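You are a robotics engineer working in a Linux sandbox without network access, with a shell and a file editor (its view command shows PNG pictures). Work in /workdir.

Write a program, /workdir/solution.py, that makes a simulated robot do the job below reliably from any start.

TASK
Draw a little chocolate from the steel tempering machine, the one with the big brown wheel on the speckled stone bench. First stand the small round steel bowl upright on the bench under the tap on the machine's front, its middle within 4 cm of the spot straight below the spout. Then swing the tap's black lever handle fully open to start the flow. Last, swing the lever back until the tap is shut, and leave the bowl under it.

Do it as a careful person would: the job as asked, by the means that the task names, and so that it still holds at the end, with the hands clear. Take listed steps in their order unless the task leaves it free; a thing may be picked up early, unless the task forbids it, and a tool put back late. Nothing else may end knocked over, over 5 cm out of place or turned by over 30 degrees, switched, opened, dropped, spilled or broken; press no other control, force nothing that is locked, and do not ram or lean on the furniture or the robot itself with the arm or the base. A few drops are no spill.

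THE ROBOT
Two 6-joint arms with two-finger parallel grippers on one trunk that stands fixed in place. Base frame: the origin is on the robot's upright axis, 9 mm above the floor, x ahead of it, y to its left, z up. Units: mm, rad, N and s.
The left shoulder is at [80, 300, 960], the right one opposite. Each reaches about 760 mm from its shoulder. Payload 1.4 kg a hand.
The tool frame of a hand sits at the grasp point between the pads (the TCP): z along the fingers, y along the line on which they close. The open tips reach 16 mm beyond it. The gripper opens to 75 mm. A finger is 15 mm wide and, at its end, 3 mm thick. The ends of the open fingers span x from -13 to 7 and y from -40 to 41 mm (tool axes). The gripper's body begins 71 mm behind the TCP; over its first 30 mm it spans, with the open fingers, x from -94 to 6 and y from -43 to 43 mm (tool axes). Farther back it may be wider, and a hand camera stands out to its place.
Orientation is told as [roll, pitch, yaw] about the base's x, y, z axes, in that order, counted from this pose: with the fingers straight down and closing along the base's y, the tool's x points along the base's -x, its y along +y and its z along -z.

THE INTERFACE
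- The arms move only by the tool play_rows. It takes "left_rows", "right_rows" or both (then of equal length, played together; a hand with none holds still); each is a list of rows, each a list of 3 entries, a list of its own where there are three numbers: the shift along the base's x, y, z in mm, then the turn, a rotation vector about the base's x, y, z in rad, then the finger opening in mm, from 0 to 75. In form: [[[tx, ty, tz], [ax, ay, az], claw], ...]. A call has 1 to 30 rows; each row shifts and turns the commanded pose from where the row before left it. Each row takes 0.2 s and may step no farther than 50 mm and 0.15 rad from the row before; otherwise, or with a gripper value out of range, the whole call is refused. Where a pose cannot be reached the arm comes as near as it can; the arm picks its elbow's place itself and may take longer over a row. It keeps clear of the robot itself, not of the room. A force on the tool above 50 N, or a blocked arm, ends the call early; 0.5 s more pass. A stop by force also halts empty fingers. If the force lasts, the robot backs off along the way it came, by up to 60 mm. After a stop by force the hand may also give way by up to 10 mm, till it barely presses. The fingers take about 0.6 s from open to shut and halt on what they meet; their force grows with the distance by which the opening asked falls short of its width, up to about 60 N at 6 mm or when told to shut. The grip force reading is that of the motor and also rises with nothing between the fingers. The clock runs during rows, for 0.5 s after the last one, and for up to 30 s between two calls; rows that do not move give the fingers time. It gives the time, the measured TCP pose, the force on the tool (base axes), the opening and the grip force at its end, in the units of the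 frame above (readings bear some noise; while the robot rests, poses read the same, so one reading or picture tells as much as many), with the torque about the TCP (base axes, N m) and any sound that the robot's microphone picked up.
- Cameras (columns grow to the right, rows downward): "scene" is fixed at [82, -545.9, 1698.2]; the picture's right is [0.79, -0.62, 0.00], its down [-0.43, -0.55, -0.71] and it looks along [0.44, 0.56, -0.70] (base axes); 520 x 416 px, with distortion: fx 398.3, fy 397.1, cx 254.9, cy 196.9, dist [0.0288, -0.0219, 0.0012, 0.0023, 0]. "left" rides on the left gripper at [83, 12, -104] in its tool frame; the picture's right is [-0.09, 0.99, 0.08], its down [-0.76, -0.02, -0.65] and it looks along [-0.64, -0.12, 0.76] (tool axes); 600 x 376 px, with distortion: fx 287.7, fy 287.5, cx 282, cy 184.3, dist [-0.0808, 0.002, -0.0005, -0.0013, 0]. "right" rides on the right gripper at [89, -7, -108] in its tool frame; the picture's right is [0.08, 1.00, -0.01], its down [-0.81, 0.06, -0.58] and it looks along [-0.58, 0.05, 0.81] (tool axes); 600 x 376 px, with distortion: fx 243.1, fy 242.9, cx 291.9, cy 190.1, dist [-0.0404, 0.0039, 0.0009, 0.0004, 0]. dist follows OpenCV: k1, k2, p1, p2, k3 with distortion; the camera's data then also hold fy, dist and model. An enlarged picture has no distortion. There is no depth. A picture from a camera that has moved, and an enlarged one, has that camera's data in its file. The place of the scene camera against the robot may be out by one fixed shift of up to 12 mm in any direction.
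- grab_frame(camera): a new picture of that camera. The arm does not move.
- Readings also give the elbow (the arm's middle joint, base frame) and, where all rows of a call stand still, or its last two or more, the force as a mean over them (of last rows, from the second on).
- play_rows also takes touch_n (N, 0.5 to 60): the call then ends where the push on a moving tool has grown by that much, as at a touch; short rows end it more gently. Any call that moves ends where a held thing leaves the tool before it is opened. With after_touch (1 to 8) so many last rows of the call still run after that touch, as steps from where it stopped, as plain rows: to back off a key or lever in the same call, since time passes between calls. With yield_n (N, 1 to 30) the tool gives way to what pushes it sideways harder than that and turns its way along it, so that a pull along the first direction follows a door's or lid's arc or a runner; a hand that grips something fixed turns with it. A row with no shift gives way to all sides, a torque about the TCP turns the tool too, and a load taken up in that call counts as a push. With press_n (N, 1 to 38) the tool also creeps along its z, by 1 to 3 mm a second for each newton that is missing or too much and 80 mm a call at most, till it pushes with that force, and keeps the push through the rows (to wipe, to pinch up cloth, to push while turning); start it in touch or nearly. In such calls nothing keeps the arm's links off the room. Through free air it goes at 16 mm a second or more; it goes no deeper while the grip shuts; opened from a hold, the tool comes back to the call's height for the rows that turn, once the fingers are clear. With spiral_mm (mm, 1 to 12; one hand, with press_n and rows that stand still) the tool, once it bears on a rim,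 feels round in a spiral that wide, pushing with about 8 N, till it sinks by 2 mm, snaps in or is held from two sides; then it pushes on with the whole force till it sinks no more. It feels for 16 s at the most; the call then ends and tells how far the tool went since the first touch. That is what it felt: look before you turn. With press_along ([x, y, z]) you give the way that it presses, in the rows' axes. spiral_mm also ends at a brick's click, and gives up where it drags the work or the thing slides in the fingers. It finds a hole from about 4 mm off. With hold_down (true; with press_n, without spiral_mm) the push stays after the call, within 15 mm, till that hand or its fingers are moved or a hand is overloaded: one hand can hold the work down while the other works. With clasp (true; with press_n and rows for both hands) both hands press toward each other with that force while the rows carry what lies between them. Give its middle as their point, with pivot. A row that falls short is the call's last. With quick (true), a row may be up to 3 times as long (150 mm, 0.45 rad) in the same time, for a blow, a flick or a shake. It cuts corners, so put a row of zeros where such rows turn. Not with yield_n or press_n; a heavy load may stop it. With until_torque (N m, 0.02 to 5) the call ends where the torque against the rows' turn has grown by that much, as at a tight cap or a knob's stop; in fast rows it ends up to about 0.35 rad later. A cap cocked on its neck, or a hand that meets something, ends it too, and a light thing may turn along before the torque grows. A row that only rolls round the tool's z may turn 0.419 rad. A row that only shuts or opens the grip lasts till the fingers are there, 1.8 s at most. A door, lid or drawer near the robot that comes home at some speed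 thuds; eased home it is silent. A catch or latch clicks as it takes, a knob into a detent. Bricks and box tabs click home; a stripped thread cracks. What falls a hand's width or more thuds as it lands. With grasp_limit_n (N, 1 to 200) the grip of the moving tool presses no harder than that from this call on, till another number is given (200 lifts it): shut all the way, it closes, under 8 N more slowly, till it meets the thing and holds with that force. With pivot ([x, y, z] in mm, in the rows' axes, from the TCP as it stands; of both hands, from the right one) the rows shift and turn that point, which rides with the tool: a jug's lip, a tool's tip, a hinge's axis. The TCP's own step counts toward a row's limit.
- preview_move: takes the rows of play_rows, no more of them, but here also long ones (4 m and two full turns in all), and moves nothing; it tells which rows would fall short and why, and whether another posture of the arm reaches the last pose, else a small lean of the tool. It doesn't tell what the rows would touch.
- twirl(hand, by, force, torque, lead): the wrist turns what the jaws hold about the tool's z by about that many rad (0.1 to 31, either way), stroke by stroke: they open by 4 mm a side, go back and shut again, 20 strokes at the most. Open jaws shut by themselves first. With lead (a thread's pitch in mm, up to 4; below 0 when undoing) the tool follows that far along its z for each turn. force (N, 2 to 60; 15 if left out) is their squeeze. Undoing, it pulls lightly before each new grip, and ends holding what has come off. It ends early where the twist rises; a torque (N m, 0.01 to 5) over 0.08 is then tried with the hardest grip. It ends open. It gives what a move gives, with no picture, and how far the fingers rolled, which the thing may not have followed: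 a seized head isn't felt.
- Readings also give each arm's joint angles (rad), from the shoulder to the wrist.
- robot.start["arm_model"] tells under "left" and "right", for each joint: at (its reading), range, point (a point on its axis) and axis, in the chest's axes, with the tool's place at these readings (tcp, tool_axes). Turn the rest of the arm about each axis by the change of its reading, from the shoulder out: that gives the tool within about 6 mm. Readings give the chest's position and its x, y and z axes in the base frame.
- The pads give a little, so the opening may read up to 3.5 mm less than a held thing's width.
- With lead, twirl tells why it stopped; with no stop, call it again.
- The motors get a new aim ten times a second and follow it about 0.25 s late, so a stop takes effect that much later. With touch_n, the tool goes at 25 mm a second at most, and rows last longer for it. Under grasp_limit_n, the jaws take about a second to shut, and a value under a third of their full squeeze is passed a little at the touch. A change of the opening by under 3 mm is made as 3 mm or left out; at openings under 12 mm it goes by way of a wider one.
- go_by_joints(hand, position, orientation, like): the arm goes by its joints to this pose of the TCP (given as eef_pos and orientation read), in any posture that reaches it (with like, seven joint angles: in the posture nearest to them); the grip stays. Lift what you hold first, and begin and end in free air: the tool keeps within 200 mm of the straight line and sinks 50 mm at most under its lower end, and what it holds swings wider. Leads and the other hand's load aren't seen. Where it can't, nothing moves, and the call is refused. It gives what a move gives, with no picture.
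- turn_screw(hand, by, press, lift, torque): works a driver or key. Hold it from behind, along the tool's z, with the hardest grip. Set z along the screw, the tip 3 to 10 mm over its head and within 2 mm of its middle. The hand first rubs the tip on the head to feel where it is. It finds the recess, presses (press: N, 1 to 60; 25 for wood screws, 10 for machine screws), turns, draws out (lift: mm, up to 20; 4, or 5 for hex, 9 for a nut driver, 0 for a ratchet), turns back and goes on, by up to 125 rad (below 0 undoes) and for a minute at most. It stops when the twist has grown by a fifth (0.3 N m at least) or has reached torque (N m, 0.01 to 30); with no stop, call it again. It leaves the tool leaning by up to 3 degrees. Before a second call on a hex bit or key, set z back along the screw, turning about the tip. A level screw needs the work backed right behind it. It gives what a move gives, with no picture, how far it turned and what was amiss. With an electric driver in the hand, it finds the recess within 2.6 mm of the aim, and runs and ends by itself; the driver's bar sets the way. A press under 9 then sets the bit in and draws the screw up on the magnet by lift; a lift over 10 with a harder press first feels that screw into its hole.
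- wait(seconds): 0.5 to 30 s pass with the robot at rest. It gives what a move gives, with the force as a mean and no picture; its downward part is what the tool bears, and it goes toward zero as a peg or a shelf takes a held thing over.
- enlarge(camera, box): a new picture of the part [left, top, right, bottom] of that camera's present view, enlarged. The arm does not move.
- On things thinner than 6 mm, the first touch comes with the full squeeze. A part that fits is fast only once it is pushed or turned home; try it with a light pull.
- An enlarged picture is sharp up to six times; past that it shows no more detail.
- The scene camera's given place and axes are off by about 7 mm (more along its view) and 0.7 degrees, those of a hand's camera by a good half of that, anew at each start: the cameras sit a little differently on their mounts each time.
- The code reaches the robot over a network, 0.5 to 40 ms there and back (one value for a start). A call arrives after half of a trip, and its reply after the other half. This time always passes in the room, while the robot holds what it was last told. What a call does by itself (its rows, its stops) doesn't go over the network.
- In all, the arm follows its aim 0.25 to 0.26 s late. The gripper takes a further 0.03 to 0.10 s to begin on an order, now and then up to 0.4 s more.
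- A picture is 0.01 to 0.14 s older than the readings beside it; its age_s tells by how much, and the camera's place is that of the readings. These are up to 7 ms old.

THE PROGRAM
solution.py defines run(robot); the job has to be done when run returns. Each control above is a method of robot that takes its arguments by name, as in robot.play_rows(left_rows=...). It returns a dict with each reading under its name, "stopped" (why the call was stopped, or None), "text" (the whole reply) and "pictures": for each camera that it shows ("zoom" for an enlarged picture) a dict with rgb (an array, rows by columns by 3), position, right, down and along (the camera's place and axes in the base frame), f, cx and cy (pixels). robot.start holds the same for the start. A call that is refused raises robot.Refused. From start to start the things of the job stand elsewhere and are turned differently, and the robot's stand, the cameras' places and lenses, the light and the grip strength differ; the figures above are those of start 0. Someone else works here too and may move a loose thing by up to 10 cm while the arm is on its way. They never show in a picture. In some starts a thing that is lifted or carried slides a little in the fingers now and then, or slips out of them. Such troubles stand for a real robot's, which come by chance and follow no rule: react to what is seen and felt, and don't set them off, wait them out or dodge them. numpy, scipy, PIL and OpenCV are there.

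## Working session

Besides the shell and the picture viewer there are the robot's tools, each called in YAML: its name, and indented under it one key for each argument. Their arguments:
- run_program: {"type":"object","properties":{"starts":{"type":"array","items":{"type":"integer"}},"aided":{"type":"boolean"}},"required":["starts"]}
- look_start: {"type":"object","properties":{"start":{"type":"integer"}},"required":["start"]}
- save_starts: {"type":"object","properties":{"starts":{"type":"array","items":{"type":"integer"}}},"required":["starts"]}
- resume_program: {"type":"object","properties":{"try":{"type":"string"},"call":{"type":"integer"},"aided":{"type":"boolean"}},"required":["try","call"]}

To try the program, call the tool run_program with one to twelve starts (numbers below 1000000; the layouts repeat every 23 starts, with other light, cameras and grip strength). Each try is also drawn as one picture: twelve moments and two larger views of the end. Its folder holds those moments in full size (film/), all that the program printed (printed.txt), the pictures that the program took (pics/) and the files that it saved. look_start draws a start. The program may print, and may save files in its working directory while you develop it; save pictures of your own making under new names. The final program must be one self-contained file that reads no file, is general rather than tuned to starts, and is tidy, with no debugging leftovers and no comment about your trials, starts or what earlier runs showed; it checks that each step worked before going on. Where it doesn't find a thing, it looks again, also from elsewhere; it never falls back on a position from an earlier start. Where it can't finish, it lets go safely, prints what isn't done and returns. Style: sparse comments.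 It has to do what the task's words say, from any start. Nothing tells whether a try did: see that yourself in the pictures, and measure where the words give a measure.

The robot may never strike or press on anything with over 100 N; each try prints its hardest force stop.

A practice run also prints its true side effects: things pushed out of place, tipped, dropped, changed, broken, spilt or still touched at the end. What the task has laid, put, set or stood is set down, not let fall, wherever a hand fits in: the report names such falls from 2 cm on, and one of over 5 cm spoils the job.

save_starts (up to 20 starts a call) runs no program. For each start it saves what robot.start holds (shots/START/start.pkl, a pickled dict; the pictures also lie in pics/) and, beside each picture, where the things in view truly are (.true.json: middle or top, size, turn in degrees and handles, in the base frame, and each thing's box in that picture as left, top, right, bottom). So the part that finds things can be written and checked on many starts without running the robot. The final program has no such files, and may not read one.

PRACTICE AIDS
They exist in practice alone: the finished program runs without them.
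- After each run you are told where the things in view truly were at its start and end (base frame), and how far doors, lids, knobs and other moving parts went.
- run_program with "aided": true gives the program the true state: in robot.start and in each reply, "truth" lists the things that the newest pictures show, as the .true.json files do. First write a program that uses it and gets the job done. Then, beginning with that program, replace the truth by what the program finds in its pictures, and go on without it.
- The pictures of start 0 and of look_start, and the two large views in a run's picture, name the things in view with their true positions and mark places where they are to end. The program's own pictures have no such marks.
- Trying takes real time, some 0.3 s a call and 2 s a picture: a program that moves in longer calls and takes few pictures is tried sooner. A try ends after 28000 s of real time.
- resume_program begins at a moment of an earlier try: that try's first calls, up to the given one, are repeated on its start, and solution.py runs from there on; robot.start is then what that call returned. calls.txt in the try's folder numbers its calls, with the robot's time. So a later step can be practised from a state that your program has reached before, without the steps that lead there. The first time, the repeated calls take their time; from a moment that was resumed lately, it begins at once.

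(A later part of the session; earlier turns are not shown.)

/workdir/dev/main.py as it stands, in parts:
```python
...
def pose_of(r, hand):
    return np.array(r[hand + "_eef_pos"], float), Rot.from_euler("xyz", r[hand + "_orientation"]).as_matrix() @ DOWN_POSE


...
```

View /workdir/runs/021_start475/film.png

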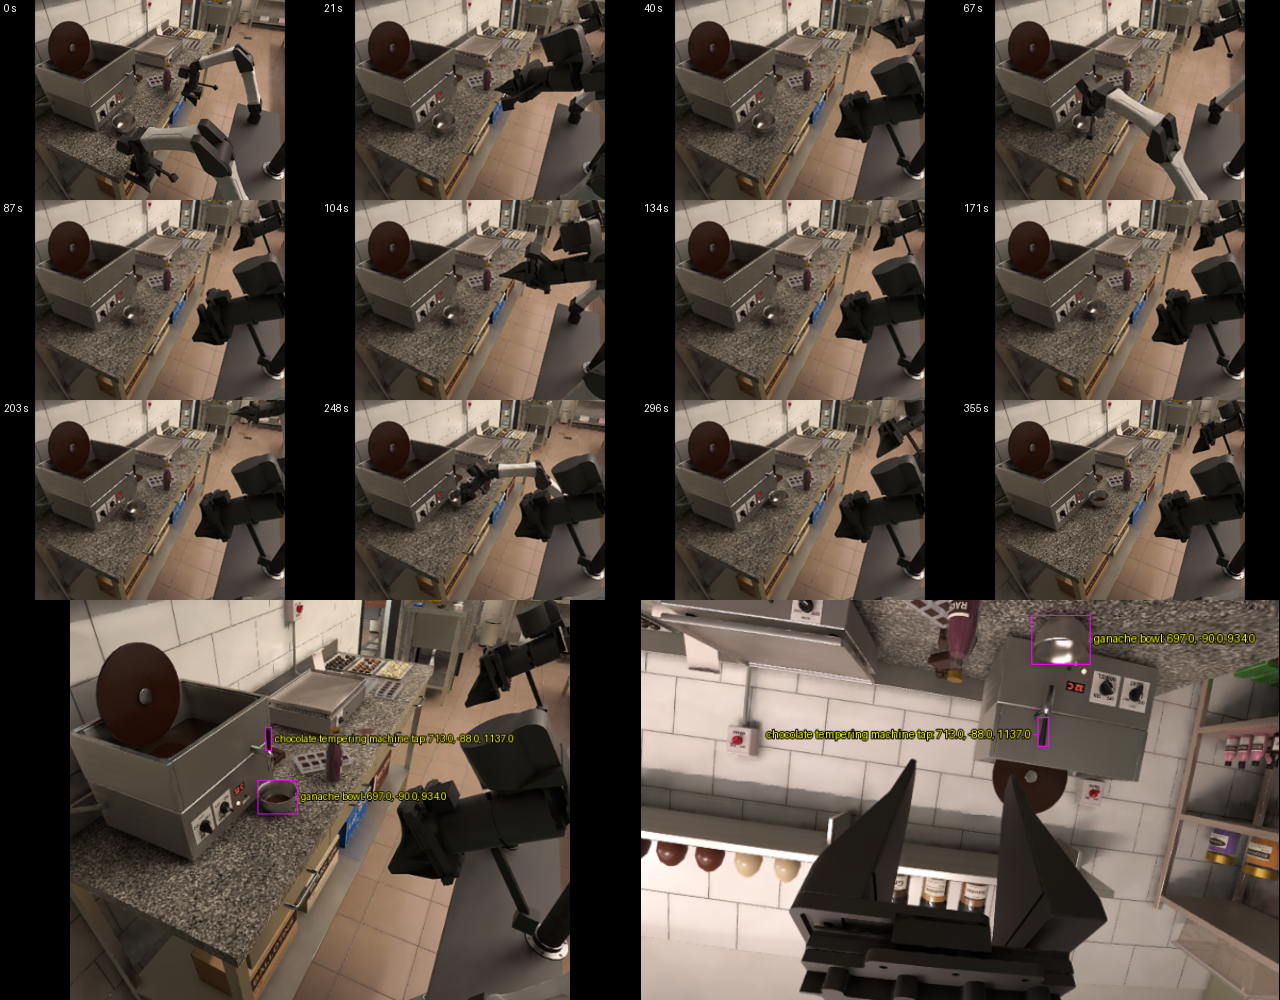

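View /workdir/runs/021_start474/film.png

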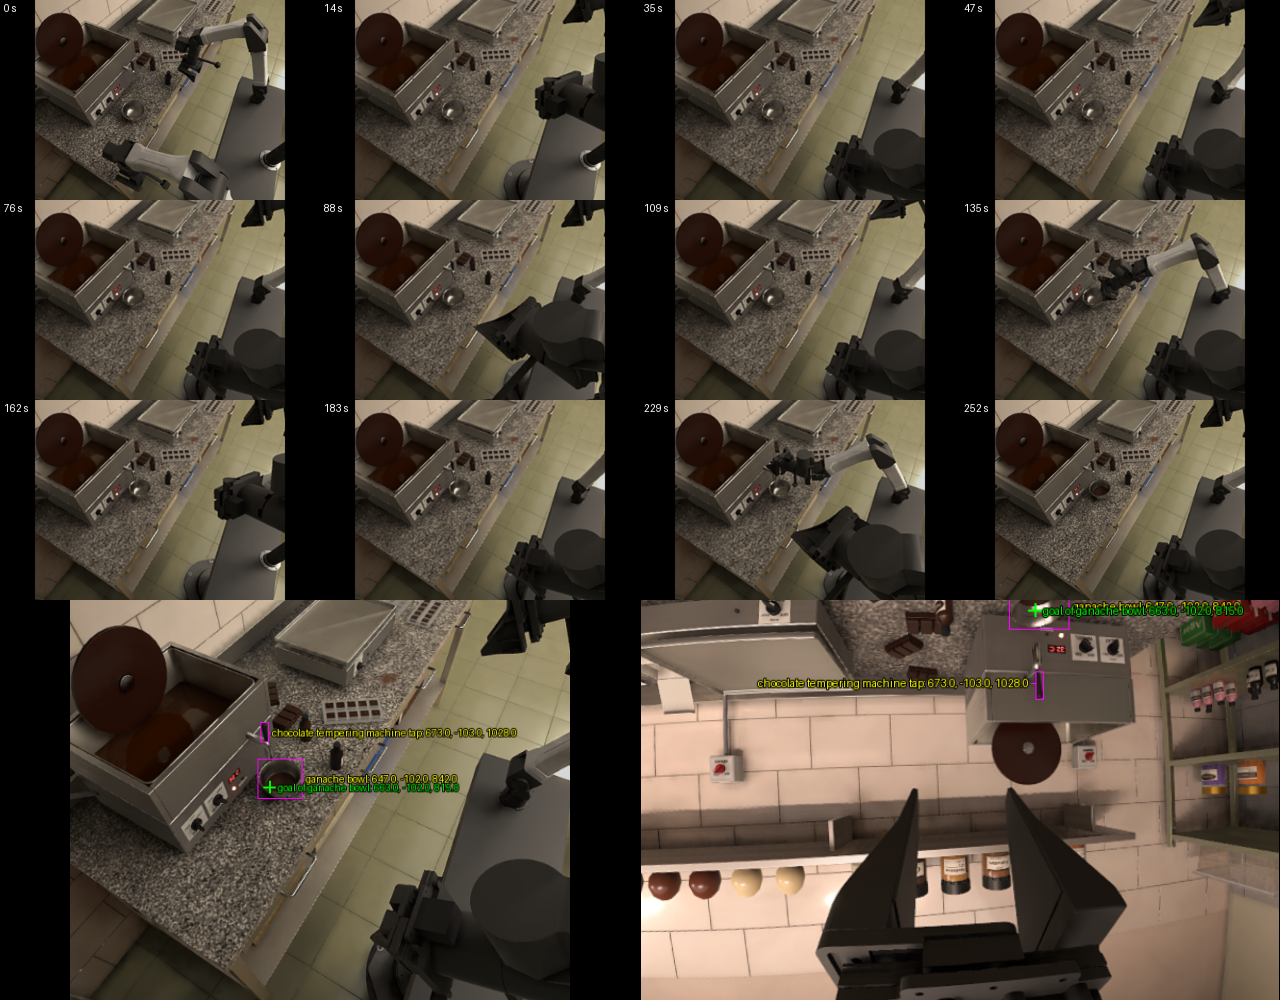

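run_program:
  starts: [460,461,466,468,469,471,477,479]

```text
start 460: the program ran to its end; ended at 269 s after 323 calls; force stops 0; side effects: none; picture: runs/022_start460/film.png
truly, at the start (base frame, mm): ganache bowl middle [603.0, 186.0, 955.0], turned 77.0 degrees; spot under the chocolate tap top [679.0, -103.0, 924.0], turned -93.0 degrees; chocolate tempering machine tap middle [689.0, -104.0, 1166.0], turned to 0.0 degrees (shut 0.0, open 50.0); extract bottle middle [536.0, -261.0, 978.0], turned 116.0 degrees; filled chocolate mould middle [611.0, -367.0, 934.0], turned 68.0 degrees; tumbler middle [749.0, 299.0, 971.0], turned -176.0 degrees; chocolate bench first drawer middle [686.0, 76.0, 794.0], slid to 0.0 (shut 0.0, open 365.0); chocolate bench second drawer middle [658.0, -437.0, 794.0], slid to 0.0 (shut 0.0, open 365.0); chocolate tempering machine heat dial middle [754.0, 152.0, 1017.0], turned to 60.0 degrees (shut 0.0, open 120.0); chocolate tempering machine wheel switch middle [750.0, 64.0, 1017.0], turned to 0.0 degrees (shut 0.0, open 90.0)
truly, at the end (base frame, mm): ganache bowl middle [673.0, -98.0, 955.0], turned 73.0 degrees; spot under the chocolate tap top [679.0, -103.0, 924.0], turned -93.0 degrees; chocolate tempering machine tap middle [689.0, -104.0, 1166.0], turned to 0.0 degrees (shut 0.0, open 50.0); extract bottle middle [536.0, -261.0, 978.0], turned 116.0 degrees
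truly, parts that move: chocolate tempering machine tap turns from 0 (shut) to 50 (open) degrees: 0 at the start, 0 to 0 on the way, 0 at the end; chocolate bench first drawer slides from 0 (shut) to 365 (open) mm: 0 at the start, 0 to 0 on the way, 0 at the end; chocolate bench second drawer slides from 0 (shut) to 365 (open) mm: 0 at the start, 0 to 0 on the way, 0 at the end; chocolate tempering machine heat dial turns from 0 (shut) to 120 (open) degrees: 60 at the start, 60 to 60 on the way, 60 at the end; chocolate tempering machine wheel switch turns from 0 (shut) to 90 (open) degrees: 0 at the start, 0 to 0 on the way, 0 at the end; ice cream churn stop button slides from 0 (shut) to 4 (open) mm: -0 at the start, -0 to -0 on the way, -0 at the end
The bowl stands under the tap with chocolate in it, and the tap is shut.

start 461: the program ran to its end; ended at 180 s after 219 calls; force stops 0; side effects: none; picture: runs/022_start461/film.png
truly, at the start (base frame, mm): ganache bowl middle [582.0, 159.0, 1013.0], turned 88.0 degrees; spot under the chocolate tap top [667.0, 86.0, 980.0], turned -83.0 degrees; chocolate tempering machine tap middle [677.0, 87.0, 1237.0], turned to 0.0 degrees (shut 0.0, open 50.0); filled chocolate mould middle [658.0, -362.0, 991.0], turned 73.0 degrees; jam jar middle [558.0, -99.0, 1029.0], turned 68.0 degrees; chocolate bench second drawer middle [704.0, -243.0, 843.0], slid to 0.0 (shut 0.0, open 362.0); chocolate bench first drawer middle [643.0, 262.0, 843.0], slid to 0.0 (shut 0.0, open 362.0); jam jar middle [747.0, -116.0, 1029.0], turned 127.0 degrees; vibrating table speed dial middle [746.0, -494.0, 1033.0], turned to 0.0 degrees (shut 0.0, open 120.0); chocolate tempering machine heat dial middle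 [697.0, 348.0, 1079.0], turned to 60.0 degrees (shut 0.0, open 120.0); chocolate tempering machine wheel switch middle [707.0, 262.0, 1079.0], turned to -0.0 degrees (shut 0.0, open 90.0)
truly, at the end (base frame, mm): ganache bowl middle [656.0, 103.0, 1013.0], turned 93.0 degrees; spot under the chocolate tap top [667.0, 86.0, 980.0], turned -83.0 degrees; chocolate tempering machine tap middle [677.0, 87.0, 1237.0], turned to -0.0 degrees (shut 0.0, open 50.0); jam jar middle [558.0, -99.0, 1029.0], turned 68.0 degrees
truly, parts that move: chocolate tempering machine tap turns from 0 (shut) to 50 (open) degrees: 0 at the start, 0 to 50 on the way, -0 at the end; chocolate bench second drawer slides from 0 (shut) to 362 (open) mm: 0 at the start, 0 to 0 on the way, 0 at the end; chocolate bench first drawer slides from 0 (shut) to 362 (open) mm: 0 at the start, 0 to 0 on the way, 0 at the end; vibrating table speed dial turns from 0 (shut) to 120 (open) degrees: 0 at the start, 0 to 0 on the way, 0 at the end; chocolate tempering machine heat dial turns from 0 (shut) to 120 (open) degrees: 60 at the start, 60 to 60 on the way, 60 at the end; chocolate tempering machine wheel switch turns from 0 (shut) to 90 (open) degrees: -0 at the start, -0 to -0 on the way, -0 at the end; chocolate tempering machine wheel turns from 0 (shut) to 360 (open) degrees: -0 at the start, -0 to -0 on the way, -0 at the end
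The bowl stands under the tap with chocolate in it, and the tap is shut.

start 466: the program ran to its end; ended at 178 s after 220 calls; force stops 0; side effects: none; picture: runs/022_start466/film.png
truly, at the start (base frame, mm): 
truly, at the end (base frame, mm): ganache bowl middle [598.0, -359.0, 1012.0], turned 22.0 degrees; spot under the chocolate tap top [600.0, -368.0, 979.0], turned -140.0 degrees; chocolate tempering machine tap middle [607.0, -377.0, 1232.0], turned to 0.0 degrees (shut 0.0, open 50.0); filled chocolate mould middle [252.0, -574.0, 990.0], turned 79.0 degrees
truly, parts that move: chocolate tempering machine tap turns from 0 (shut) to 50 (open) degrees: 0 at the start, 0 to 0 on the way, 0 at the end; chocolate tempering machine wheel switch turns from 0 (shut) to 90 (open) degrees: -0 at the start, -0 to -0 on the way, -0 at the end; chocolate tempering machine heat dial turns from 0 (shut) to 120 (open) degrees: 60 at the start, 60 to 60 on the way, 60 at the end; chocolate bench first drawer slides from 0 (shut) to 368 (open) mm: 0 at the start, 0 to 0 on the way, 0 at the end
The bowl stands under the tap with chocolate in it, and the tap is shut.

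start 468: the program ran to its end; ended at 263 s after 327 calls; force stops 0; side effects: none; picture: runs/022_start468/film.png
truly, at the start (base frame, mm): ganache bowl middle [620.0, 228.0, 898.0], turned 103.0 degrees; spot under the chocolate tap top [694.0, -88.0, 869.0], turned -89.0 degrees; chocolate tempering machine tap middle [704.0, -88.0, 1093.0], turned to 0.0 degrees (shut 0.0, open 50.0); filled chocolate mould middle [656.0, -258.0, 878.0], turned 35.0 degrees; extract bottle middle [568.0, 71.0, 924.0], turned 35.0 degrees; chocolate bench second drawer middle [697.0, -387.0, 749.0], slid to 0.0 (shut 0.0, open 326.0); chocolate tempering machine heat dial middle [746.0, 144.0, 955.0], turned to 60.0 degrees (shut 0.0, open 120.0); chocolate bench first drawer middle [690.0, 71.0, 749.0], slid to 0.0 (shut 0.0, open 326.0); chocolate tempering machine wheel switch middle [747.0, 65.0, 955.0], turned to 0.0 degrees (shut 0.0, open 90.0); extract bottle middle [467.0, 717.0, 972.0], turned 9.0 degrees; vibrating table speed dial middle [711.0, -616.0, 915.0], turned to 0.0 degrees (shut 0.0, open 120.0)
truly, at the end (base frame, mm): ganache bowl middle [684.0, -85.0, 898.0], turned 103.0 degrees; spot under the chocolate tap top [694.0, -88.0, 869.0], turned -89.0 degrees; chocolate tempering machine tap middle [704.0, -88.0, 1093.0], turned to -0.0 degrees (shut 0.0, open 50.0); ice cream churn stop button middle [184.0, 593.0, 1245.0], slid to -0.0 (shut 0.0, open 4.0); ice cream churn start button middle [143.0, 593.0, 1245.0], slid to -0.0 (shut 0.0, open 4.0); ice cream churn door middle [29.0, 614.0, 1048.0], turned to 0.0 degrees (shut 0.0, open 110.0)
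truly, parts that move: chocolate tempering machine tap turns from 0 (shut) to 50 (open) degrees: 0 at the start, 0 to 50 on the way, -0 at the end; chocolate bench second drawer slides from 0 (shut) to 326 (open) mm: 0 at the start, 0 to 0 on the way, 0 at the end; chocolate tempering machine heat dial turns from 0 (shut) to 120 (open) degrees: 60 at the start, 60 to 60 on the way, 60 at the end; chocolate bench first drawer slides from 0 (shut) to 326 (open) mm: 0 at the start, 0 to 0 on the way, 0 at the end; chocolate tempering machine wheel switch turns from 0 (shut) to 90 (open) degrees: 0 at the start, 0 to 0 on the way, 0 at the end; vibrating table speed dial turns from 0 (shut) to 120 (open) degrees: 0 at the start, 0 to 0 on the way, 0 at the end; ice cream churn stop button slides from 0 (shut) to 4 (open) mm: -0 at the start, -0 to -0 on the way, -0 at the end; ice cream churn start button slides from 0 (shut) to 4 (open) mm: -0 at the start, -0 to -0 on the way, -0 at the end
The bowl stands under the tap with chocolate in it, and the tap is shut.

start 469: the program ran to its end; ended at 184 s after 221 calls; force stops 0; side effects: none; picture: runs/022_start469/film.png
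truly, at the start (base frame, mm): ganache bowl middle [579.0, 95.0, 885.0], turned 98.0 degrees; spot under the chocolate tap top [661.0, -22.0, 857.0], turned -85.0 degrees; chocolate tempering machine tap middle [671.0, -21.0, 1079.0], turned to 0.0 degrees (shut 0.0, open 50.0); topping jar middle [597.0, 318.0, 933.0], turned 20.0 degrees; filled chocolate mould middle [644.0, -395.0, 866.0], turned 100.0 degrees; chocolate tempering machine heat dial middle [695.0, 220.0, 942.0], turned to 60.0 degrees (shut 0.0, open 120.0); chocolate bench second drawer middle [688.0, -328.0, 738.0], slid to 0.0 (shut 0.0, open 335.0); chocolate bench first drawer middle [644.0, 141.0, 738.0], slid to 0.0 (shut 0.0, open 335.0); chocolate tempering machine wheel switch middle [703.0, 140.0, 942.0], turned to 0.0 degrees (shut 0.0, open 90.0); couverture block middle [828.0, -230.0, 870.0], turned 134.0 degrees
truly, at the end (base frame, mm): ganache bowl middle [652.0, -23.0, 885.0], turned 94.0 degrees; chocolate tempering machine tap middle [671.0, -21.0, 1079.0], turned to -0.0 degrees (shut 0.0, open 50.0)
truly, parts that move: chocolate tempering machine tap turns from 0 (shut) to 50 (open) degrees: 0 at the start, 0 to 50 on the way, -0 at the end; chocolate tempering machine heat dial turns from 0 (shut) to 120 (open) degrees: 60 at the start, 60 to 60 on the way, 60 at the end; chocolate bench second drawer slides from 0 (shut) to 335 (open) mm: 0 at the start, 0 to 0 on the way, 0 at the end; chocolate bench first drawer slides from 0 (shut) to 335 (open) mm: 0 at the start, 0 to 0 on the way, 0 at the end; chocolate tempering machine wheel switch turns from 0 (shut) to 90 (open) degrees: 0 at the start, 0 to 0 on the way, 0 at the end; ice cream churn stop button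 slides from 0 (shut) to 4 (open) mm: -0 at the start, -0 to -0 on the way, -0 at the end; ice cream churn start button slides from 0 (shut) to 4 (open) mm: -0 at the start, -0 to -0 on the way, -0 at the end; chocolate tempering machine wheel turns from 0 (shut) to 360 (open) degrees: -0 at the start, -0 to -0 on the way, -0 at the end
The bowl stands under the tap with chocolate in it, and the tap is shut.

start 471: the program ran to its end; ended at 184 s after 222 calls; force stops 0; side effects: none; picture: runs/022_start471/film.png
truly, at the start (base frame, mm): ganache bowl middle [579.0, 186.0, 930.0], turned 91.0 degrees; spot under the chocolate tap top [674.0, 36.0, 900.0], turned -86.0 degrees; chocolate tempering machine tap middle [685.0, 37.0, 1133.0], turned to 0.0 degrees (shut 0.0, open 50.0); extract bottle middle [508.0, 352.0, 957.0], turned 166.0 degrees; filled chocolate mould middle [657.0, -389.0, 910.0], turned 85.0 degrees; chocolate bench second drawer middle [693.0, -308.0, 776.0], slid to 0.0 (shut 0.0, open 376.0); tea caddy middle [735.0, -171.0, 975.0], turned 165.0 degrees; chocolate bench first drawer middle [660.0, 220.0, 776.0], slid to 0.0 (shut 0.0, open 376.0); chocolate tempering machine heat dial middle [721.0, 307.0, 990.0], turned to 60.0 degrees (shut 0.0, open 120.0); vibrating table speed dial middle [722.0, -571.0, 948.0], turned to -0.0 degrees (shut 0.0, open 120.0); chocolate tempering machine wheel switch middle [727.0, 216.0, 990.0], turned to 0.0 degrees (shut 0.0, open 90.0)
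truly, at the end (base frame, mm): ganache bowl middle [668.0, 43.0, 930.0], turned 95.0 degrees; spot under the chocolate tap top [674.0, 36.0, 900.0], turned -86.0 degrees; chocolate tempering machine tap middle [685.0, 37.0, 1133.0], turned to -0.0 degrees (shut 0.0, open 50.0); extract bottle middle [508.0, 352.0, 957.0], turned 166.0 degrees
truly, parts that move: chocolate tempering machine tap turns from 0 (shut) to 50 (open) degrees: 0 at the start, 0 to 50 on the way, -0 at the end; chocolate bench second drawer slides from 0 (shut) to 376 (open) mm: 0 at the start, 0 to 0 on the way, 0 at the end; chocolate bench first drawer slides from 0 (shut) to 376 (open) mm: 0 at the start, 0 to 0 on the way, 0 at the end; chocolate tempering machine heat dial turns from 0 (shut) to 120 (open) degrees: 60 at the start, 60 to 60 on the way, 60 at the end; vibrating table speed dial turns from 0 (shut) to 120 (open) degrees: -0 at the start, -0 to -0 on the way, -0 at the end; chocolate tempering machine wheel switch turns from 0 (shut) to 90 (open) degrees: 0 at the start, 0 to 0 on the way, 0 at the end; chocolate tempering machine wheel turns from 0 (shut) to 360 (open) degrees: -0 at the start, -0 to -0 on the way, -0 at the end
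The bowl stands under the tap with chocolate in it, and the tap is shut.

start 477: the program ran to its end; ended at 196 s after 222 calls; force stops 0; side effects: none; picture: runs/022_start477/film.png
truly, at the start (base frame, mm): ganache bowl middle [188.0, 603.0, 938.0], turned 139.0 degrees; spot under the chocolate tap top [482.0, 439.0, 908.0], turned -41.0 degrees; chocolate tempering machine tap middle [488.0, 446.0, 1144.0], turned to 0.0 degrees (shut 0.0, open 50.0); chocolate tempering machine heat dial middle [336.0, 640.0, 999.0], turned to 60.0 degrees (shut 0.0, open 120.0); drink bottle middle [285.0, 472.0, 1002.0], turned 93.0 degrees; fruit puree tub middle [291.0, 802.0, 963.0], turned 41.0 degrees; chocolate tempering machine wheel switch middle [399.0, 586.0, 999.0], turned to 0.0 degrees (shut 0.0, open 90.0); chocolate bench first drawer middle [354.0, 546.0, 782.0], slid to 0.0 (shut 0.0, open 340.0); extract bottle middle [-215.0, 902.0, 1011.0], turned -14.0 degrees; extract bottle middle [-154.0, 1008.0, 1011.0], turned 81.0 degrees; extract bottle middle [-300.0, 863.0, 1011.0], turned 59.0 degrees
truly, at the end (base frame, mm): ganache bowl middle [473.0, 433.0, 938.0], turned 130.0 degrees; spot under the chocolate tap top [482.0, 439.0, 908.0], turned -41.0 degrees; chocolate tempering machine tap middle [488.0, 446.0, 1144.0], turned to -0.0 degrees (shut 0.0, open 50.0); drink bottle middle [285.0, 472.0, 1002.0], turned 93.0 degrees; chocolate tempering machine wheel switch middle [399.0, 586.0, 999.0], turned to 0.0 degrees (shut 0.0, open 90.0); chocolate tempering machine heat dial middle [336.0, 640.0, 999.0], turned to 60.0 degrees (shut 0.0, open 120.0)
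truly, parts that move: chocolate tempering machine tap turns from 0 (shut) to 50 (open) degrees: 0 at the start, 0 to 50 on the way, -0 at the end; chocolate tempering machine heat dial turns from 0 (shut) to 120 (open) degrees: 60 at the start, 60 to 60 on the way, 60 at the end; chocolate tempering machine wheel switch turns from 0 (shut) to 90 (open) degrees: 0 at the start, 0 to 0 on the way, 0 at the end; chocolate bench first drawer slides from 0 (shut) to 340 (open) mm: 0 at the start, 0 to 0 on the way, 0 at the end; chocolate bench second drawer slides from 0 (shut) to 340 (open) mm: 0 at the start, 0 to 0 on the way, 0 at the end; chocolate tempering machine wheel turns from 0 (shut) to 360 (open) degrees: -0 at the start, -0 to -0 on the way, -0 at the end
The bowl stands under the tap with chocolate in it, and the tap is shut.

start 479: the program ran to its end; ended at 197 s after 224 calls; force stops 0; side effects: none; picture: runs/022_start479/film.png
truly, at the start (base frame, mm): ganache bowl middle [581.0, 303.0, 911.0], turned 109.0 degrees; spot under the chocolate tap top [690.0, -14.0, 882.0], turned -85.0 degrees; chocolate tempering machine tap middle [699.0, -13.0, 1109.0], turned to 0.0 degrees (shut 0.0, open 50.0); filled chocolate mould middle [666.0, -183.0, 891.0], turned 77.0 degrees; chocolate bench first drawer middle [672.0, 148.0, 760.0], slid to 0.0 (shut 0.0, open 333.0); chocolate tempering machine heat dial middle [724.0, 226.0, 969.0], turned to 60.0 degrees (shut 0.0, open 120.0); chocolate bench second drawer middle [717.0, -318.0, 760.0], slid to 0.0 (shut 0.0, open 333.0); spice jar middle [738.0, 397.0, 930.0], turned 26.0 degrees; chocolate tempering machine wheel switch middle [731.0, 146.0, 969.0], turned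 to -0.0 degrees (shut 0.0, open 90.0)
truly, at the end (base frame, mm): ganache bowl middle [674.0, -10.0, 911.0], turned 82.0 degrees; spot under the chocolate tap top [690.0, -14.0, 882.0], turned -85.0 degrees; chocolate tempering machine tap middle [699.0, -13.0, 1109.0], turned to -0.0 degrees (shut 0.0, open 50.0)
truly, parts that move: chocolate tempering machine tap turns from 0 (shut) to 50 (open) degrees: 0 at the start, 0 to 50 on the way, -0 at the end; chocolate bench first drawer slides from 0 (shut) to 333 (open) mm: 0 at the start, 0 to 0 on the way, 0 at the end; chocolate tempering machine heat dial turns from 0 (shut) to 120 (open) degrees: 60 at the start, 60 to 60 on the way, 60 at the end; chocolate bench second drawer slides from 0 (shut) to 333 (open) mm: 0 at the start, 0 to 0 on the way, 0 at the end; chocolate tempering machine wheel switch turns from 0 (shut) to 90 (open) degrees: -0 at the start, -0 to -0 on the way, -0 at the end; ice cream churn stop button slides from 0 (shut) to 4 (open) mm: -0 at the start, -0 to -0 on the way, -0 at the end; ice cream churn start button slides from 0 (shut) to 4 (open) mm: -0 at the start, -0 to -0 on the way, -0 at the end; chocolate tempering machine wheel turns from 0 (shut) to 360 (open) degrees: -0 at the start, -0 to -0 on the way, -0 at the end
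The bowl stands under the tap with chocolate in it, and the tap is shut.
```

run_program:
  starts: [464,472,476,478,480,481,482]

```text
start 464: the program ran to its end; ended at 261 s after 320 calls; force stops 0; side effects: none; picture: runs/023_start464/film.png
truly, at the start (base frame, mm): ganache bowl middle [559.0, 253.0, 1040.0], turned 67.0 degrees; spot under the chocolate tap top [627.0, -51.0, 1006.0], turned -93.0 degrees; chocolate tempering machine tap middle [637.0, -52.0, 1268.0], turned to 0.0 degrees (shut 0.0, open 50.0); filled chocolate mould middle [555.0, -333.0, 1017.0], turned 73.0 degrees; chocolate bench second drawer middle [604.0, -396.0, 866.0], slid to 0.0 (shut 0.0, open 377.0); chocolate bench first drawer middle [635.0, 133.0, 866.0], slid to 0.0 (shut 0.0, open 377.0); extract bottle middle [607.0, 99.0, 1066.0], turned -63.0 degrees
truly, at the end (base frame, mm): ganache bowl middle [615.0, -49.0, 1040.0], turned 39.0 degrees; spot under the chocolate tap top [627.0, -51.0, 1006.0], turned -93.0 degrees; chocolate tempering machine tap middle [637.0, -52.0, 1268.0], turned to -0.0 degrees (shut 0.0, open 50.0); filled chocolate mould middle [555.0, -333.0, 1017.0], turned 73.0 degrees; extract bottle middle [607.0, 99.0, 1066.0], turned -63.0 degrees
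truly, parts that move: chocolate tempering machine tap turns from 0 (shut) to 50 (open) degrees: 0 at the start, 0 to 50 on the way, -0 at the end; chocolate bench second drawer slides from 0 (shut) to 377 (open) mm: 0 at the start, 0 to 0 on the way, 0 at the end; chocolate bench first drawer slides from 0 (shut) to 377 (open) mm: 0 at the start, 0 to 0 on the way, 0 at the end; chocolate tempering machine heat dial turns from 0 (shut) to 120 (open) degrees: 60 at the start, 60 to 60 on the way, 60 at the end; chocolate tempering machine wheel switch turns from 0 (shut) to 90 (open) degrees: -0 at the start, -0 to -0 on the way, -0 at the end; chocolate tempering machine wheel turns from 0 (shut) to 360 (open) degrees: -0 at the start, -0 to -0 on the way, -0 at the end
The bowl stands under the tap with chocolate in it, and the tap is shut.

start 472: the program ran to its end; ended at 175 s after 219 calls; force stops 0; side effects: none; picture: runs/023_start472/film.png
truly, at the start (base frame, mm): ganache bowl middle [592.0, -150.0, 988.0], turned 53.0 degrees; spot under the chocolate tap top [560.0, -339.0, 956.0], turned -128.0 degrees; chocolate tempering machine tap middle [568.0, -346.0, 1206.0], turned to 0.0 degrees (shut 0.0, open 50.0); filled chocolate mould middle [291.0, -596.0, 966.0], turned 75.0 degrees; drink bottle middle [499.0, -519.0, 1055.0], turned 123.0 degrees; chocolate bench second drawer middle [351.0, -599.0, 822.0], slid to 0.0 (shut 0.0, open 363.0); couverture block middle [504.0, -664.0, 970.0], turned 4.0 degrees; couverture block middle [552.0, -755.0, 970.0], turned 12.0 degrees
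truly, at the end (base frame, mm): ganache bowl middle [547.0, -333.0, 988.0], turned 51.0 degrees; spot under the chocolate tap top [560.0, -339.0, 956.0], turned -128.0 degrees; chocolate tempering machine tap middle [568.0, -346.0, 1206.0], turned to -0.0 degrees (shut 0.0, open 50.0); drink bottle middle [499.0, -519.0, 1055.0], turned 123.0 degrees; filled chocolate mould middle [291.0, -596.0, 966.0], turned 75.0 degrees
truly, parts that move: chocolate tempering machine tap turns from 0 (shut) to 50 (open) degrees: 0 at the start, 0 to 50 on the way, -0 at the end; chocolate bench second drawer slides from 0 (shut) to 363 (open) mm: 0 at the start, 0 to 0 on the way, 0 at the end; chocolate tempering machine wheel switch turns from 0 (shut) to 90 (open) degrees: 0 at the start, 0 to 0 on the way, 0 at the end; chocolate tempering machine heat dial turns from 0 (shut) to 120 (open) degrees: 60 at the start, 60 to 60 on the way, 60 at the end; chocolate bench first drawer slides from 0 (shut) to 363 (open) mm: 0 at the start, 0 to 0 on the way, 0 at the end; chocolate tempering machine wheel turns from 0 (shut) to 360 (open) degrees: -0 at the start, -0 to -0 on the way, -0 at the end
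The bowl stands under the tap with chocolate in it, and the tap is shut.

start 476: the program ran to its end; ended at 171 s after 217 calls; force stops 0; side effects: none; picture: runs/023_start476/film.png
truly, at the start (base frame, mm): 
truly, at the end (base frame, mm): ganache bowl middle [528.0, -355.0, 999.0], turned 60.0 degrees; spot under the chocolate tap top [542.0, -360.0, 967.0], turned -129.0 degrees; chocolate tempering machine tap middle [550.0, -366.0, 1219.0], turned to -0.0 degrees (shut 0.0, open 50.0); drink bottle middle [294.0, -458.0, 1067.0], turned 89.0 degrees; filled chocolate mould middle [348.0, -606.0, 977.0], turned 28.0 degrees
truly, parts that move: chocolate tempering machine tap turns from 0 (shut) to 50 (open) degrees: 0 at the start, 0 to 0 on the way, -0 at the end; chocolate tempering machine heat dial turns from 0 (shut) to 120 (open) degrees: 60 at the start, 60 to 60 on the way, 60 at the end; chocolate tempering machine wheel switch turns from 0 (shut) to 90 (open) degrees: 0 at the start, 0 to 0 on the way, 0 at the end; chocolate bench first drawer slides from 0 (shut) to 365 (open) mm: 0 at the start, 0 to 0 on the way, 0 at the end
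The bowl stands under the tap with chocolate in it, and the tap is shut.

start 478: the program ran to its end; ended at 178 s after 220 calls; force stops 0; side effects: none; picture: runs/023_start478/film.png
truly, at the start (base frame, mm): ganache bowl middle [443.0, 402.0, 905.0], turned 151.0 degrees; spot under the chocolate tap top [554.0, 403.0, 876.0], turned -47.0 degrees; chocolate tempering machine tap middle [562.0, 410.0, 1102.0], turned to 0.0 degrees (shut 0.0, open 50.0); milk carton middle [352.0, 609.0, 997.0], turned -1.0 degrees; lid middle [352.0, 609.0, 1116.0], turned -1.0 degrees; chocolate tempering machine heat dial middle [422.0, 635.0, 963.0], turned to 60.0 degrees (shut 0.0, open 120.0); chocolate tempering machine wheel switch middle [483.0, 571.0, 963.0], turned to -0.0 degrees (shut 0.0, open 90.0); chocolate bench first drawer middle [430.0, 532.0, 755.0], slid to 0.0 (shut 0.0, open 366.0)
truly, at the end (base frame, mm): ganache bowl middle [542.0, 402.0, 905.0], turned 153.0 degrees; spot under the chocolate tap top [554.0, 403.0, 876.0], turned -47.0 degrees; chocolate tempering machine tap middle [562.0, 410.0, 1102.0], turned to -0.0 degrees (shut 0.0, open 50.0); lid middle [352.0, 609.0, 1116.0], turned -1.0 degrees; milk carton middle [352.0, 609.0, 997.0], turned -1.0 degrees
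truly, parts that move: chocolate tempering machine tap turns from 0 (shut) to 50 (open) degrees: 0 at the start, 0 to 50 on the way, -0 at the end; chocolate tempering machine heat dial turns from 0 (shut) to 120 (open) degrees: 60 at the start, 60 to 60 on the way, 60 at the end; chocolate tempering machine wheel switch turns from 0 (shut) to 90 (open) degrees: -0 at the start, -0 to -0 on the way, -0 at the end; chocolate bench first drawer slides from 0 (shut) to 366 (open) mm: 0 at the start, 0 to 0 on the way, 0 at the end; chocolate bench second drawer slides from 0 (shut) to 366 (open) mm: 0 at the start, 0 to 0 on the way, 0 at the end; chocolate tempering machine wheel turns from 0 (shut) to 360 (open) degrees: -0 at the start, -0 to -0 on the way, -0 at the end
The bowl stands under the tap with chocolate in it, and the tap is shut.

start 480: the program ran to its end; ended at 180 s after 222 calls; force stops 0; side effects: none; picture: runs/023_start480/film.png
truly, at the start (base frame, mm): ganache bowl middle [457.0, 431.0, 929.0], turned 131.0 degrees; chocolate tempering machine tap middle [558.0, 449.0, 1130.0], turned to 0.0 degrees (shut 0.0, open 50.0); ingredient box middle [268.0, 610.0, 989.0], turned 162.0 degrees; chocolate tempering machine heat dial middle [407.0, 632.0, 988.0], turned to 60.0 degrees (shut 0.0, open 120.0); chocolate tempering machine wheel switch middle [468.0, 582.0, 988.0], turned to 0.0 degrees (shut 0.0, open 90.0); chocolate bench first drawer middle [426.0, 542.0, 775.0], slid to 0.0 (shut 0.0, open 329.0)
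truly, at the end (base frame, mm): ganache bowl middle [547.0, 437.0, 929.0], turned 125.0 degrees; spot under the chocolate tap top [552.0, 442.0, 899.0], turned -39.0 degrees; chocolate tempering machine tap middle [558.0, 449.0, 1130.0], turned to -0.0 degrees (shut 0.0, open 50.0); ingredient box middle [268.0, 610.0, 989.0], turned 162.0 degrees
truly, parts that move: chocolate tempering machine tap turns from 0 (shut) to 50 (open) degrees: 0 at the start, 0 to 50 on the way, -0 at the end; chocolate tempering machine heat dial turns from 0 (shut) to 120 (open) degrees: 60 at the start, 60 to 60 on the way, 60 at the end; chocolate tempering machine wheel switch turns from 0 (shut) to 90 (open) degrees: 0 at the start, 0 to 0 on the way, 0 at the end; chocolate bench first drawer slides from 0 (shut) to 329 (open) mm: 0 at the start, 0 to 0 on the way, 0 at the end; chocolate bench second drawer slides from 0 (shut) to 329 (open) mm: 0 at the start, 0 to 0 on the way, 0 at the end; chocolate tempering machine wheel turns from 0 (shut) to 360 (open) degrees: -0 at the start, -0 to -0 on the way, -0 at the end
The bowl stands under the tap with chocolate in it, and the tap is shut.

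start 481: the program ran to its end; ended at 180 s after 220 calls; force stops 0; side effects: none; picture: runs/023_start481/film.png
truly, at the start (base frame, mm): ganache bowl middle [613.0, -56.0, 952.0], turned 96.0 degrees; spot under the chocolate tap top [685.0, -168.0, 921.0], turned -92.0 degrees; chocolate tempering machine tap middle [695.0, -169.0, 1161.0], turned to 0.0 degrees (shut 0.0, open 50.0); ingredient box middle [591.0, -399.0, 1009.0], turned 65.0 degrees; tea caddy middle [628.0, 207.0, 998.0], turned 177.0 degrees; chocolate bench second drawer middle [673.0, -499.0, 793.0], slid to 0.0 (shut 0.0, open 361.0); extract bottle middle [702.0, 95.0, 978.0], turned 57.0 degrees; filled chocolate mould middle [615.0, -606.0, 931.0], turned 103.0 degrees; chocolate bench first drawer middle [688.0, 8.0, 793.0], slid to 0.0 (shut 0.0, open 361.0); couverture block middle [814.0, -419.0, 935.0], turned 128.0 degrees
truly, at the end (base frame, mm): ganache bowl middle [676.0, -172.0, 952.0], turned 93.0 degrees; chocolate tempering machine tap middle [695.0, -169.0, 1161.0], turned to 0.1 degrees (shut 0.0, open 50.0); ice cream churn stop button middle [153.0, 610.0, 1323.0], slid to -0.0 (shut 0.0, open 4.0); ice cream churn start button middle [107.0, 611.0, 1323.0], slid to -0.0 (shut 0.0, open 4.0); ingredient box middle [591.0, -399.0, 1009.0], turned 65.0 degrees
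truly, parts that move: chocolate tempering machine tap turns from 0 (shut) to 50 (open) degrees: 0 at the start, 0 to 50 on the way, 0.1 at the end; chocolate bench second drawer slides from 0 (shut) to 361 (open) mm: 0 at the start, 0 to 0 on the way, 0 at the end; chocolate bench first drawer slides from 0 (shut) to 361 (open) mm: 0 at the start, 0 to 0 on the way, 0 at the end; ice cream churn stop button slides from 0 (shut) to 4 (open) mm: -0 at the start, -0 to -0 on the way, -0 at the end; ice cream churn start button slides from 0 (shut) to 4 (open) mm: -0 at the start, -0 to -0 on the way, -0 at the end; chocolate tempering machine wheel switch turns from 0 (shut) to 90 (open) degrees: 0 at the start, 0 to 0 on the way, 0 at the end; chocolate tempering machine heat dial turns from 0 (shut) to 120 (open) degrees: 60 at the start, 60 to 60 on the way, 60 at the end
The bowl stands under the tap with chocolate in it, and the tap is shut.

start 482: the program ran to its end; ended at 168 s after 218 calls; force stops 0; side effects: none; picture: runs/023_start482/film.png
truly, at the start (base frame, mm): ganache bowl middle [566.0, -272.0, 1023.0], turned 53.0 degrees; spot under the chocolate tap top [557.0, -408.0, 990.0], turned -136.0 degrees; chocolate tempering machine tap middle [564.0, -416.0, 1248.0], turned to 0.0 degrees (shut 0.0, open 50.0); jam jar middle [434.0, -518.0, 1039.0], turned -143.0 degrees; chocolate bench first drawer middle [685.0, -282.0, 852.0], slid to 0.0 (shut 0.0, open 367.0); chocolate bench second drawer middle [313.0, -640.0, 852.0], slid to 0.0 (shut 0.0, open 367.0); jam jar middle [714.0, -179.0, 1039.0], turned -36.0 degrees
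truly, at the end (base frame, mm): ganache bowl middle [554.0, -393.0, 1023.0], turned 58.0 degrees; spot under the chocolate tap top [557.0, -408.0, 990.0], turned -136.0 degrees; chocolate tempering machine tap middle [564.0, -416.0, 1248.0], turned to 0.0 degrees (shut 0.0, open 50.0); jam jar middle [434.0, -518.0, 1039.0], turned -143.0 degrees
truly, parts that move: chocolate tempering machine tap turns from 0 (shut) to 50 (open) degrees: 0 at the start, 0 to 50 on the way, 0 at the end; chocolate bench first drawer slides from 0 (shut) to 367 (open) mm: 0 at the start, 0 to 0 on the way, 0 at the end; chocolate bench second drawer slides from 0 (shut) to 367 (open) mm: 0 at the start, 0 to 0 on the way, 0 at the end; chocolate tempering machine wheel switch turns from 0 (shut) to 90 (open) degrees: 0 at the start, 0 to 0 on the way, 0 at the end; chocolate tempering machine heat dial turns from 0 (shut) to 120 (open) degrees: 60 at the start, 60 to 60 on the way, 60 at the end; chocolate tempering machine wheel turns from 0 (shut) to 360 (open) degrees: -0 at the start, -0 to -0 on the way, -0 at the end
The bowl stands under the tap with chocolate in it, and the tap is shut.
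```

```bash
cd /workdir && cp solution.py dev/final.py && md5sum solution.py runs/023_start482/solution.py && for d in 022_start460 022_start466 023_start476; do echo $d; grep -v enlarge runs/$d/calls.txt | tail -19 | awk '{printf "%s(+%.1f) ",$1,$2-p; p=$2} END{print ""}'; done
cat > solution.py <<'E'
import sys; sys.path[:0]=['/workdir/dev']
import numpy as np
def tap(r):
    return [t for t in r.get('truth',[]) if t['name'].endswith('machine tap')]
def look(robot,tag):
    for c in ('scene','left','right'):
        t=tap(robot.grab_frame(camera=c))
        if t:
            print(tag,c,{k:v for k,v in t[0].items() if k not in ('box','size','handles','name')}); return True
    return False
def run(robot):
    s=robot.start
    hand=next(h for h in ('left','right') if 8<s[h+'_opening']<28)
    print('holding with',hand,s[hand+'_opening'],s[hand+'_force'])
    if look(robot,'held'): return
    other='left' if hand=='right' else 'right'
    for d in ([0,0,-25],[0,0,-25],[15,0,-15]):
        robot.play_rows(**{other+'_rows':[[d,[0,0,0],0]]*3})
        if look(robot,'held, other camera moved'): return
    print('not seen')
E
```

```text
2cc9a03fe6cc6b4df3d40cfa20d67324  solution.py
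2cc9a03fe6cc6b4df3d40cfa20d67324  runs/023_start482/solution.py
022_start460
301(+242.0) 304(+1.2) 305(+0.7) 306(+0.8) 307(+1.9) 308(+0.7) 309(+0.8) 310(+1.4) 311(+1.7) 312(+0.7) 313(+0.7) 314(+2.2) 315(+0.7) 316(+0.7) 317(+0.9) 318(+1.8) 319(+1.3) 320(+4.2) 323(+5.0) 
022_start466
198(+150.1) 201(+1.2) 202(+0.7) 203(+1.9) 204(+0.7) 205(+1.5) 206(+1.8) 207(+0.7) 208(+0.7) 209(+0.7) 210(+0.7) 211(+2.5) 212(+0.8) 213(+0.7) 214(+0.9) 215(+1.7) 216(+1.4) 217(+4.4) 220(+4.7) 
023_start476
166(+119.3) 176(+4.8) 177(+15.0) 198(+7.1) 201(+1.2) 202(+0.7) 203(+2.0) 204(+1.7) 205(+1.7) 206(+0.7) 207(+0.8) 208(+1.9) 209(+0.7) 210(+0.7) 211(+1.0) 212(+1.3) 213(+1.3) 214(+4.2) 217(+5.0) 
```

resume_program:
  try: "023_start476"
  call: 207
  aided: true

```text
start 476: the program ran to its end; ended at 159 s after 15 calls; force stops 0; side effects: melter tap is still touched; picture: runs/024_start476/film.png
truly, at the start (base frame, mm): 
truly, at the end (base frame, mm): 
truly, parts that move: chocolate tempering machine tap turns from 0 (shut) to 50 (open) degrees: 0 at the start, 0 to 0 on the way, 0 at the end; chocolate tempering machine heat dial turns from 0 (shut) to 120 (open) degrees: 60 at the start, 60 to 60 on the way, 60 at the end; chocolate tempering machine wheel switch turns from 0 (shut) to 90 (open) degrees: 0 at the start, 0 to 0 on the way, 0 at the end; chocolate bench first drawer slides from 0 (shut) to 365 (open) mm: 0 at the start, 0 to 0 on the way, 0 at the end
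holding with right 16.8 [14.7, -8.6, 6.3]
not seen
```

```bash
cd /workdir && md5sum dev/final.py && cat > solution.py <<'E'
import sys; sys.path[:0]=['/workdir/dev']
import numpy as np
from final import pose_of
def tap(r):
    return [t for t in r.get('truth',[]) if t['name'].endswith('machine tap')]
def look(robot,tag):
    for c in ('scene','left','right'):
        t=tap(robot.grab_frame(camera=c))
        if t:
            print(tag,c,{k:v for k,v in t[0].items() if k not in ('box','size','handles','name')}); return True
    return False
def run(robot):
    s=robot.start
    hand=next(h for h in ('left','right') if 8<s[h+'_opening']<28)
    print('holding with',hand,s[hand+'_opening'],s[hand+'_force'])
    if look(robot,'held'): return
    r=robot.go_by_joints(hand=hand,position=s[hand+'_eef_pos'],orientation=s[hand+'_orientation'],like=s[hand+'_joint angles'])
    print('eased by',np.round(np.subtract(r[hand+'_eef_pos'],s[hand+'_eef_pos']),1),r[hand+'_force'])
    r=robot.play_rows(**{hand+'_rows':[[[0,0,0],[0,0,0],60]]*4})
    if look(robot,'let go'): return
    z=pose_of(r,hand)[1][:,2]
    for d in (-20*z,-15*z+[0,0,15]):
        robot.play_rows(**{hand+'_rows':[[d.tolist(),[0,0,0],60]]*4})
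        if look(robot,'backed off'): return
    print('not seen')
E
```

```text
2cc9a03fe6cc6b4df3d40cfa20d67324  dev/final.py
```

resume_program:
  try: "023_start476"
  call: 207
  aided: true

```text
start 476: the program ran to its end; ended at 160 s after 14 calls; force stops 0; side effects: none; picture: runs/025_start476/film.png
truly, at the start (base frame, mm): 
truly, at the end (base frame, mm): ganache bowl middle [528.0, -355.0, 999.0], turned 60.0 degrees; spot under the chocolate tap top [542.0, -360.0, 967.0], turned -129.0 degrees; chocolate tempering machine tap middle [526.0, -347.0, 1205.0], turned to 50.0 degrees (shut 0.0, open 50.0); drink bottle middle [294.0, -458.0, 1067.0], turned 89.0 degrees; chocolate tempering machine wheel switch middle [698.0, -266.0, 1064.0], turned to 0.0 degrees (shut 0.0, open 90.0); chocolate tempering machine heat dial middle [754.0, -198.0, 1064.0], turned to 60.0 degrees (shut 0.0, open 120.0); filled chocolate mould middle [348.0, -606.0, 977.0], turned 28.0 degrees; chocolate bench first drawer middle [653.0, -220.0, 831.0], slid to 0.0 (shut 0.0, open 365.0)
truly, parts that move: chocolate tempering machine tap turns from 0 (shut) to 50 (open) degrees: 50 at the start, 50 to 50 on the way, 50 at the end; chocolate tempering machine wheel switch turns from 0 (shut) to 90 (open) degrees: 0 at the start, 0 to 0 on the way, 0 at the end; chocolate tempering machine heat dial turns from 0 (shut) to 120 (open) degrees: 60 at the start, 60 to 60 on the way, 60 at the end; chocolate bench first drawer slides from 0 (shut) to 365 (open) mm: 0 at the start, 0 to 0 on the way, 0 at the end
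holding with right 16.8 [14.7, -8.6, 6.3]
eased by [ 0.8 -1.6  0.1] [1.7, -0.9, -0.2]
backed off scene {'centre': [526.0, -347.0, 1205.0], 'moves': 'turns', 'axis': [-0.63, -0.77, 0.0], 'pivot': [550.0, -366.0, 1180.0], 'now': 50.0, 'shut_open': [0.0, 50.0]}
```

resume_program:
  try: "022_start460"
  call: 313
  aided: true

```text
start 460: the program ran to its end; ended at 258 s after 16 calls; force stops 0; side effects: none; picture: runs/026_start460/film.png
truly, at the start (base frame, mm): ganache bowl middle [603.0, 186.0, 955.0], turned 77.0 degrees; spot under the chocolate tap top [679.0, -103.0, 924.0], turned -93.0 degrees; chocolate tempering machine tap middle [689.0, -104.0, 1166.0], turned to 0.0 degrees (shut 0.0, open 50.0); extract bottle middle [536.0, -261.0, 978.0], turned 116.0 degrees; filled chocolate mould middle [611.0, -367.0, 934.0], turned 68.0 degrees; tumbler middle [749.0, 299.0, 971.0], turned -176.0 degrees; chocolate bench first drawer middle [686.0, 76.0, 794.0], slid to 0.0 (shut 0.0, open 365.0); chocolate bench second drawer middle [658.0, -437.0, 794.0], slid to 0.0 (shut 0.0, open 365.0); chocolate tempering machine heat dial middle [754.0, 152.0, 1017.0], turned to 60.0 degrees (shut 0.0, open 120.0); chocolate tempering machine wheel switch middle [750.0, 64.0, 1017.0], turned to 0.0 degrees (shut 0.0, open 90.0)
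truly, at the end (base frame, mm): 
truly, parts that move: chocolate tempering machine tap turns from 0 (shut) to 50 (open) degrees: 0 at the start, 0 to 0 on the way, 0 at the end; chocolate bench first drawer slides from 0 (shut) to 365 (open) mm: 0 at the start, 0 to 0 on the way, 0 at the end; chocolate bench second drawer slides from 0 (shut) to 365 (open) mm: 0 at the start, 0 to 0 on the way, 0 at the end; chocolate tempering machine heat dial turns from 0 (shut) to 120 (open) degrees: 60 at the start, 60 to 60 on the way, 60 at the end; chocolate tempering machine wheel switch turns from 0 (shut) to 90 (open) degrees: 0 at the start, 0 to 0 on the way, 0 at the end; ice cream churn stop button slides from 0 (shut) to 4 (open) mm: -0 at the start, -0 to -0 on the way, -0 at the end
holding with right 16.2 [22.5, 2.8, 5.4]
eased by [ 0.8 -2.7  0. ] [-1.6, -0.7, -0.4]
not seen
```

resume_program:
  try: "022_start466"
  call: 210
  aided: true

```text
start 466: the program ran to its end; ended at 166 s after 14 calls; force stops 0; side effects: none; picture: runs/027_start466/film.png
truly, at the start (base frame, mm): 
truly, at the end (base frame, mm): ganache bowl middle [598.0, -359.0, 1012.0], turned 22.0 degrees; spot under the chocolate tap top [600.0, -368.0, 979.0], turned -140.0 degrees; chocolate tempering machine tap middle [588.0, -353.0, 1218.0], turned to 50.0 degrees (shut 0.0, open 50.0); chocolate tempering machine wheel switch middle [773.0, -307.0, 1076.0], turned to -0.0 degrees (shut 0.0, open 90.0); chocolate tempering machine heat dial middle [842.0, -250.0, 1076.0], turned to 60.0 degrees (shut 0.0, open 120.0); chocolate bench first drawer middle [738.0, -252.0, 843.0], slid to 0.0 (shut 0.0, open 368.0)
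truly, parts that move: chocolate tempering machine tap turns from 0 (shut) to 50 (open) degrees: 0 at the start, 0 to 50 on the way, 50 at the end; chocolate tempering machine wheel switch turns from 0 (shut) to 90 (open) degrees: -0 at the start, -0 to -0 on the way, -0 at the end; chocolate tempering machine heat dial turns from 0 (shut) to 120 (open) degrees: 60 at the start, 60 to 60 on the way, 60 at the end; chocolate bench first drawer slides from 0 (shut) to 368 (open) mm: 0 at the start, 0 to 0 on the way, 0 at the end
holding with right 16.3 [21.3, -17.0, 7.3]
eased by [ 0.6 -5.5  0.3] [-0.4, -2.3, 0.0]
backed off scene {'centre': [588.0, -353.0, 1218.0], 'moves': 'turns', 'axis': [-0.77, -0.64, 0.0], 'pivot': [607.0, -377.0, 1192.0], 'now': 50.0, 'shut_open': [0.0, 50.0]}
```

resume_program:
  try: "021_start462"
  call: 209
  aided: true

```text
start 462: the program ran to its end; ended at 168 s after 2 calls; force stops 0; side effects: melter tap is still touched; picture: runs/028_start462/film.png
truly, at the start (base frame, mm): 
truly, at the end (base frame, mm): 
truly, parts that move: chocolate tempering machine tap turns from 0 (shut) to 50 (open) degrees: 0 at the start, 0 to 50 on the way, 50 at the end; chocolate tempering machine heat dial turns from 0 (shut) to 120 (open) degrees: 60 at the start, 60 to 60 on the way, 60 at the end; chocolate tempering machine wheel switch turns from 0 (shut) to 90 (open) degrees: 0 at the start, 0 to 0 on the way, 0 at the end; chocolate bench first drawer slides from 0 (shut) to 326 (open) mm: 0 at the start, 0 to 0 on the way, 0 at the end; chocolate bench second drawer slides from 0 (shut) to 326 (open) mm: 0 at the start, 0 to 0 on the way, 0 at the end
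holding with left 13.4 [23.4, -7.7, 5.8]
held left {'centre': [665.0, -27.0, 1006.0], 'moves': 'turns', 'axis': [-0.1, -1.0, 0.0], 'pivot': [690.0, -29.0, 984.0], 'now': 50.0, 'shut_open': [0.0, 50.0]}
```

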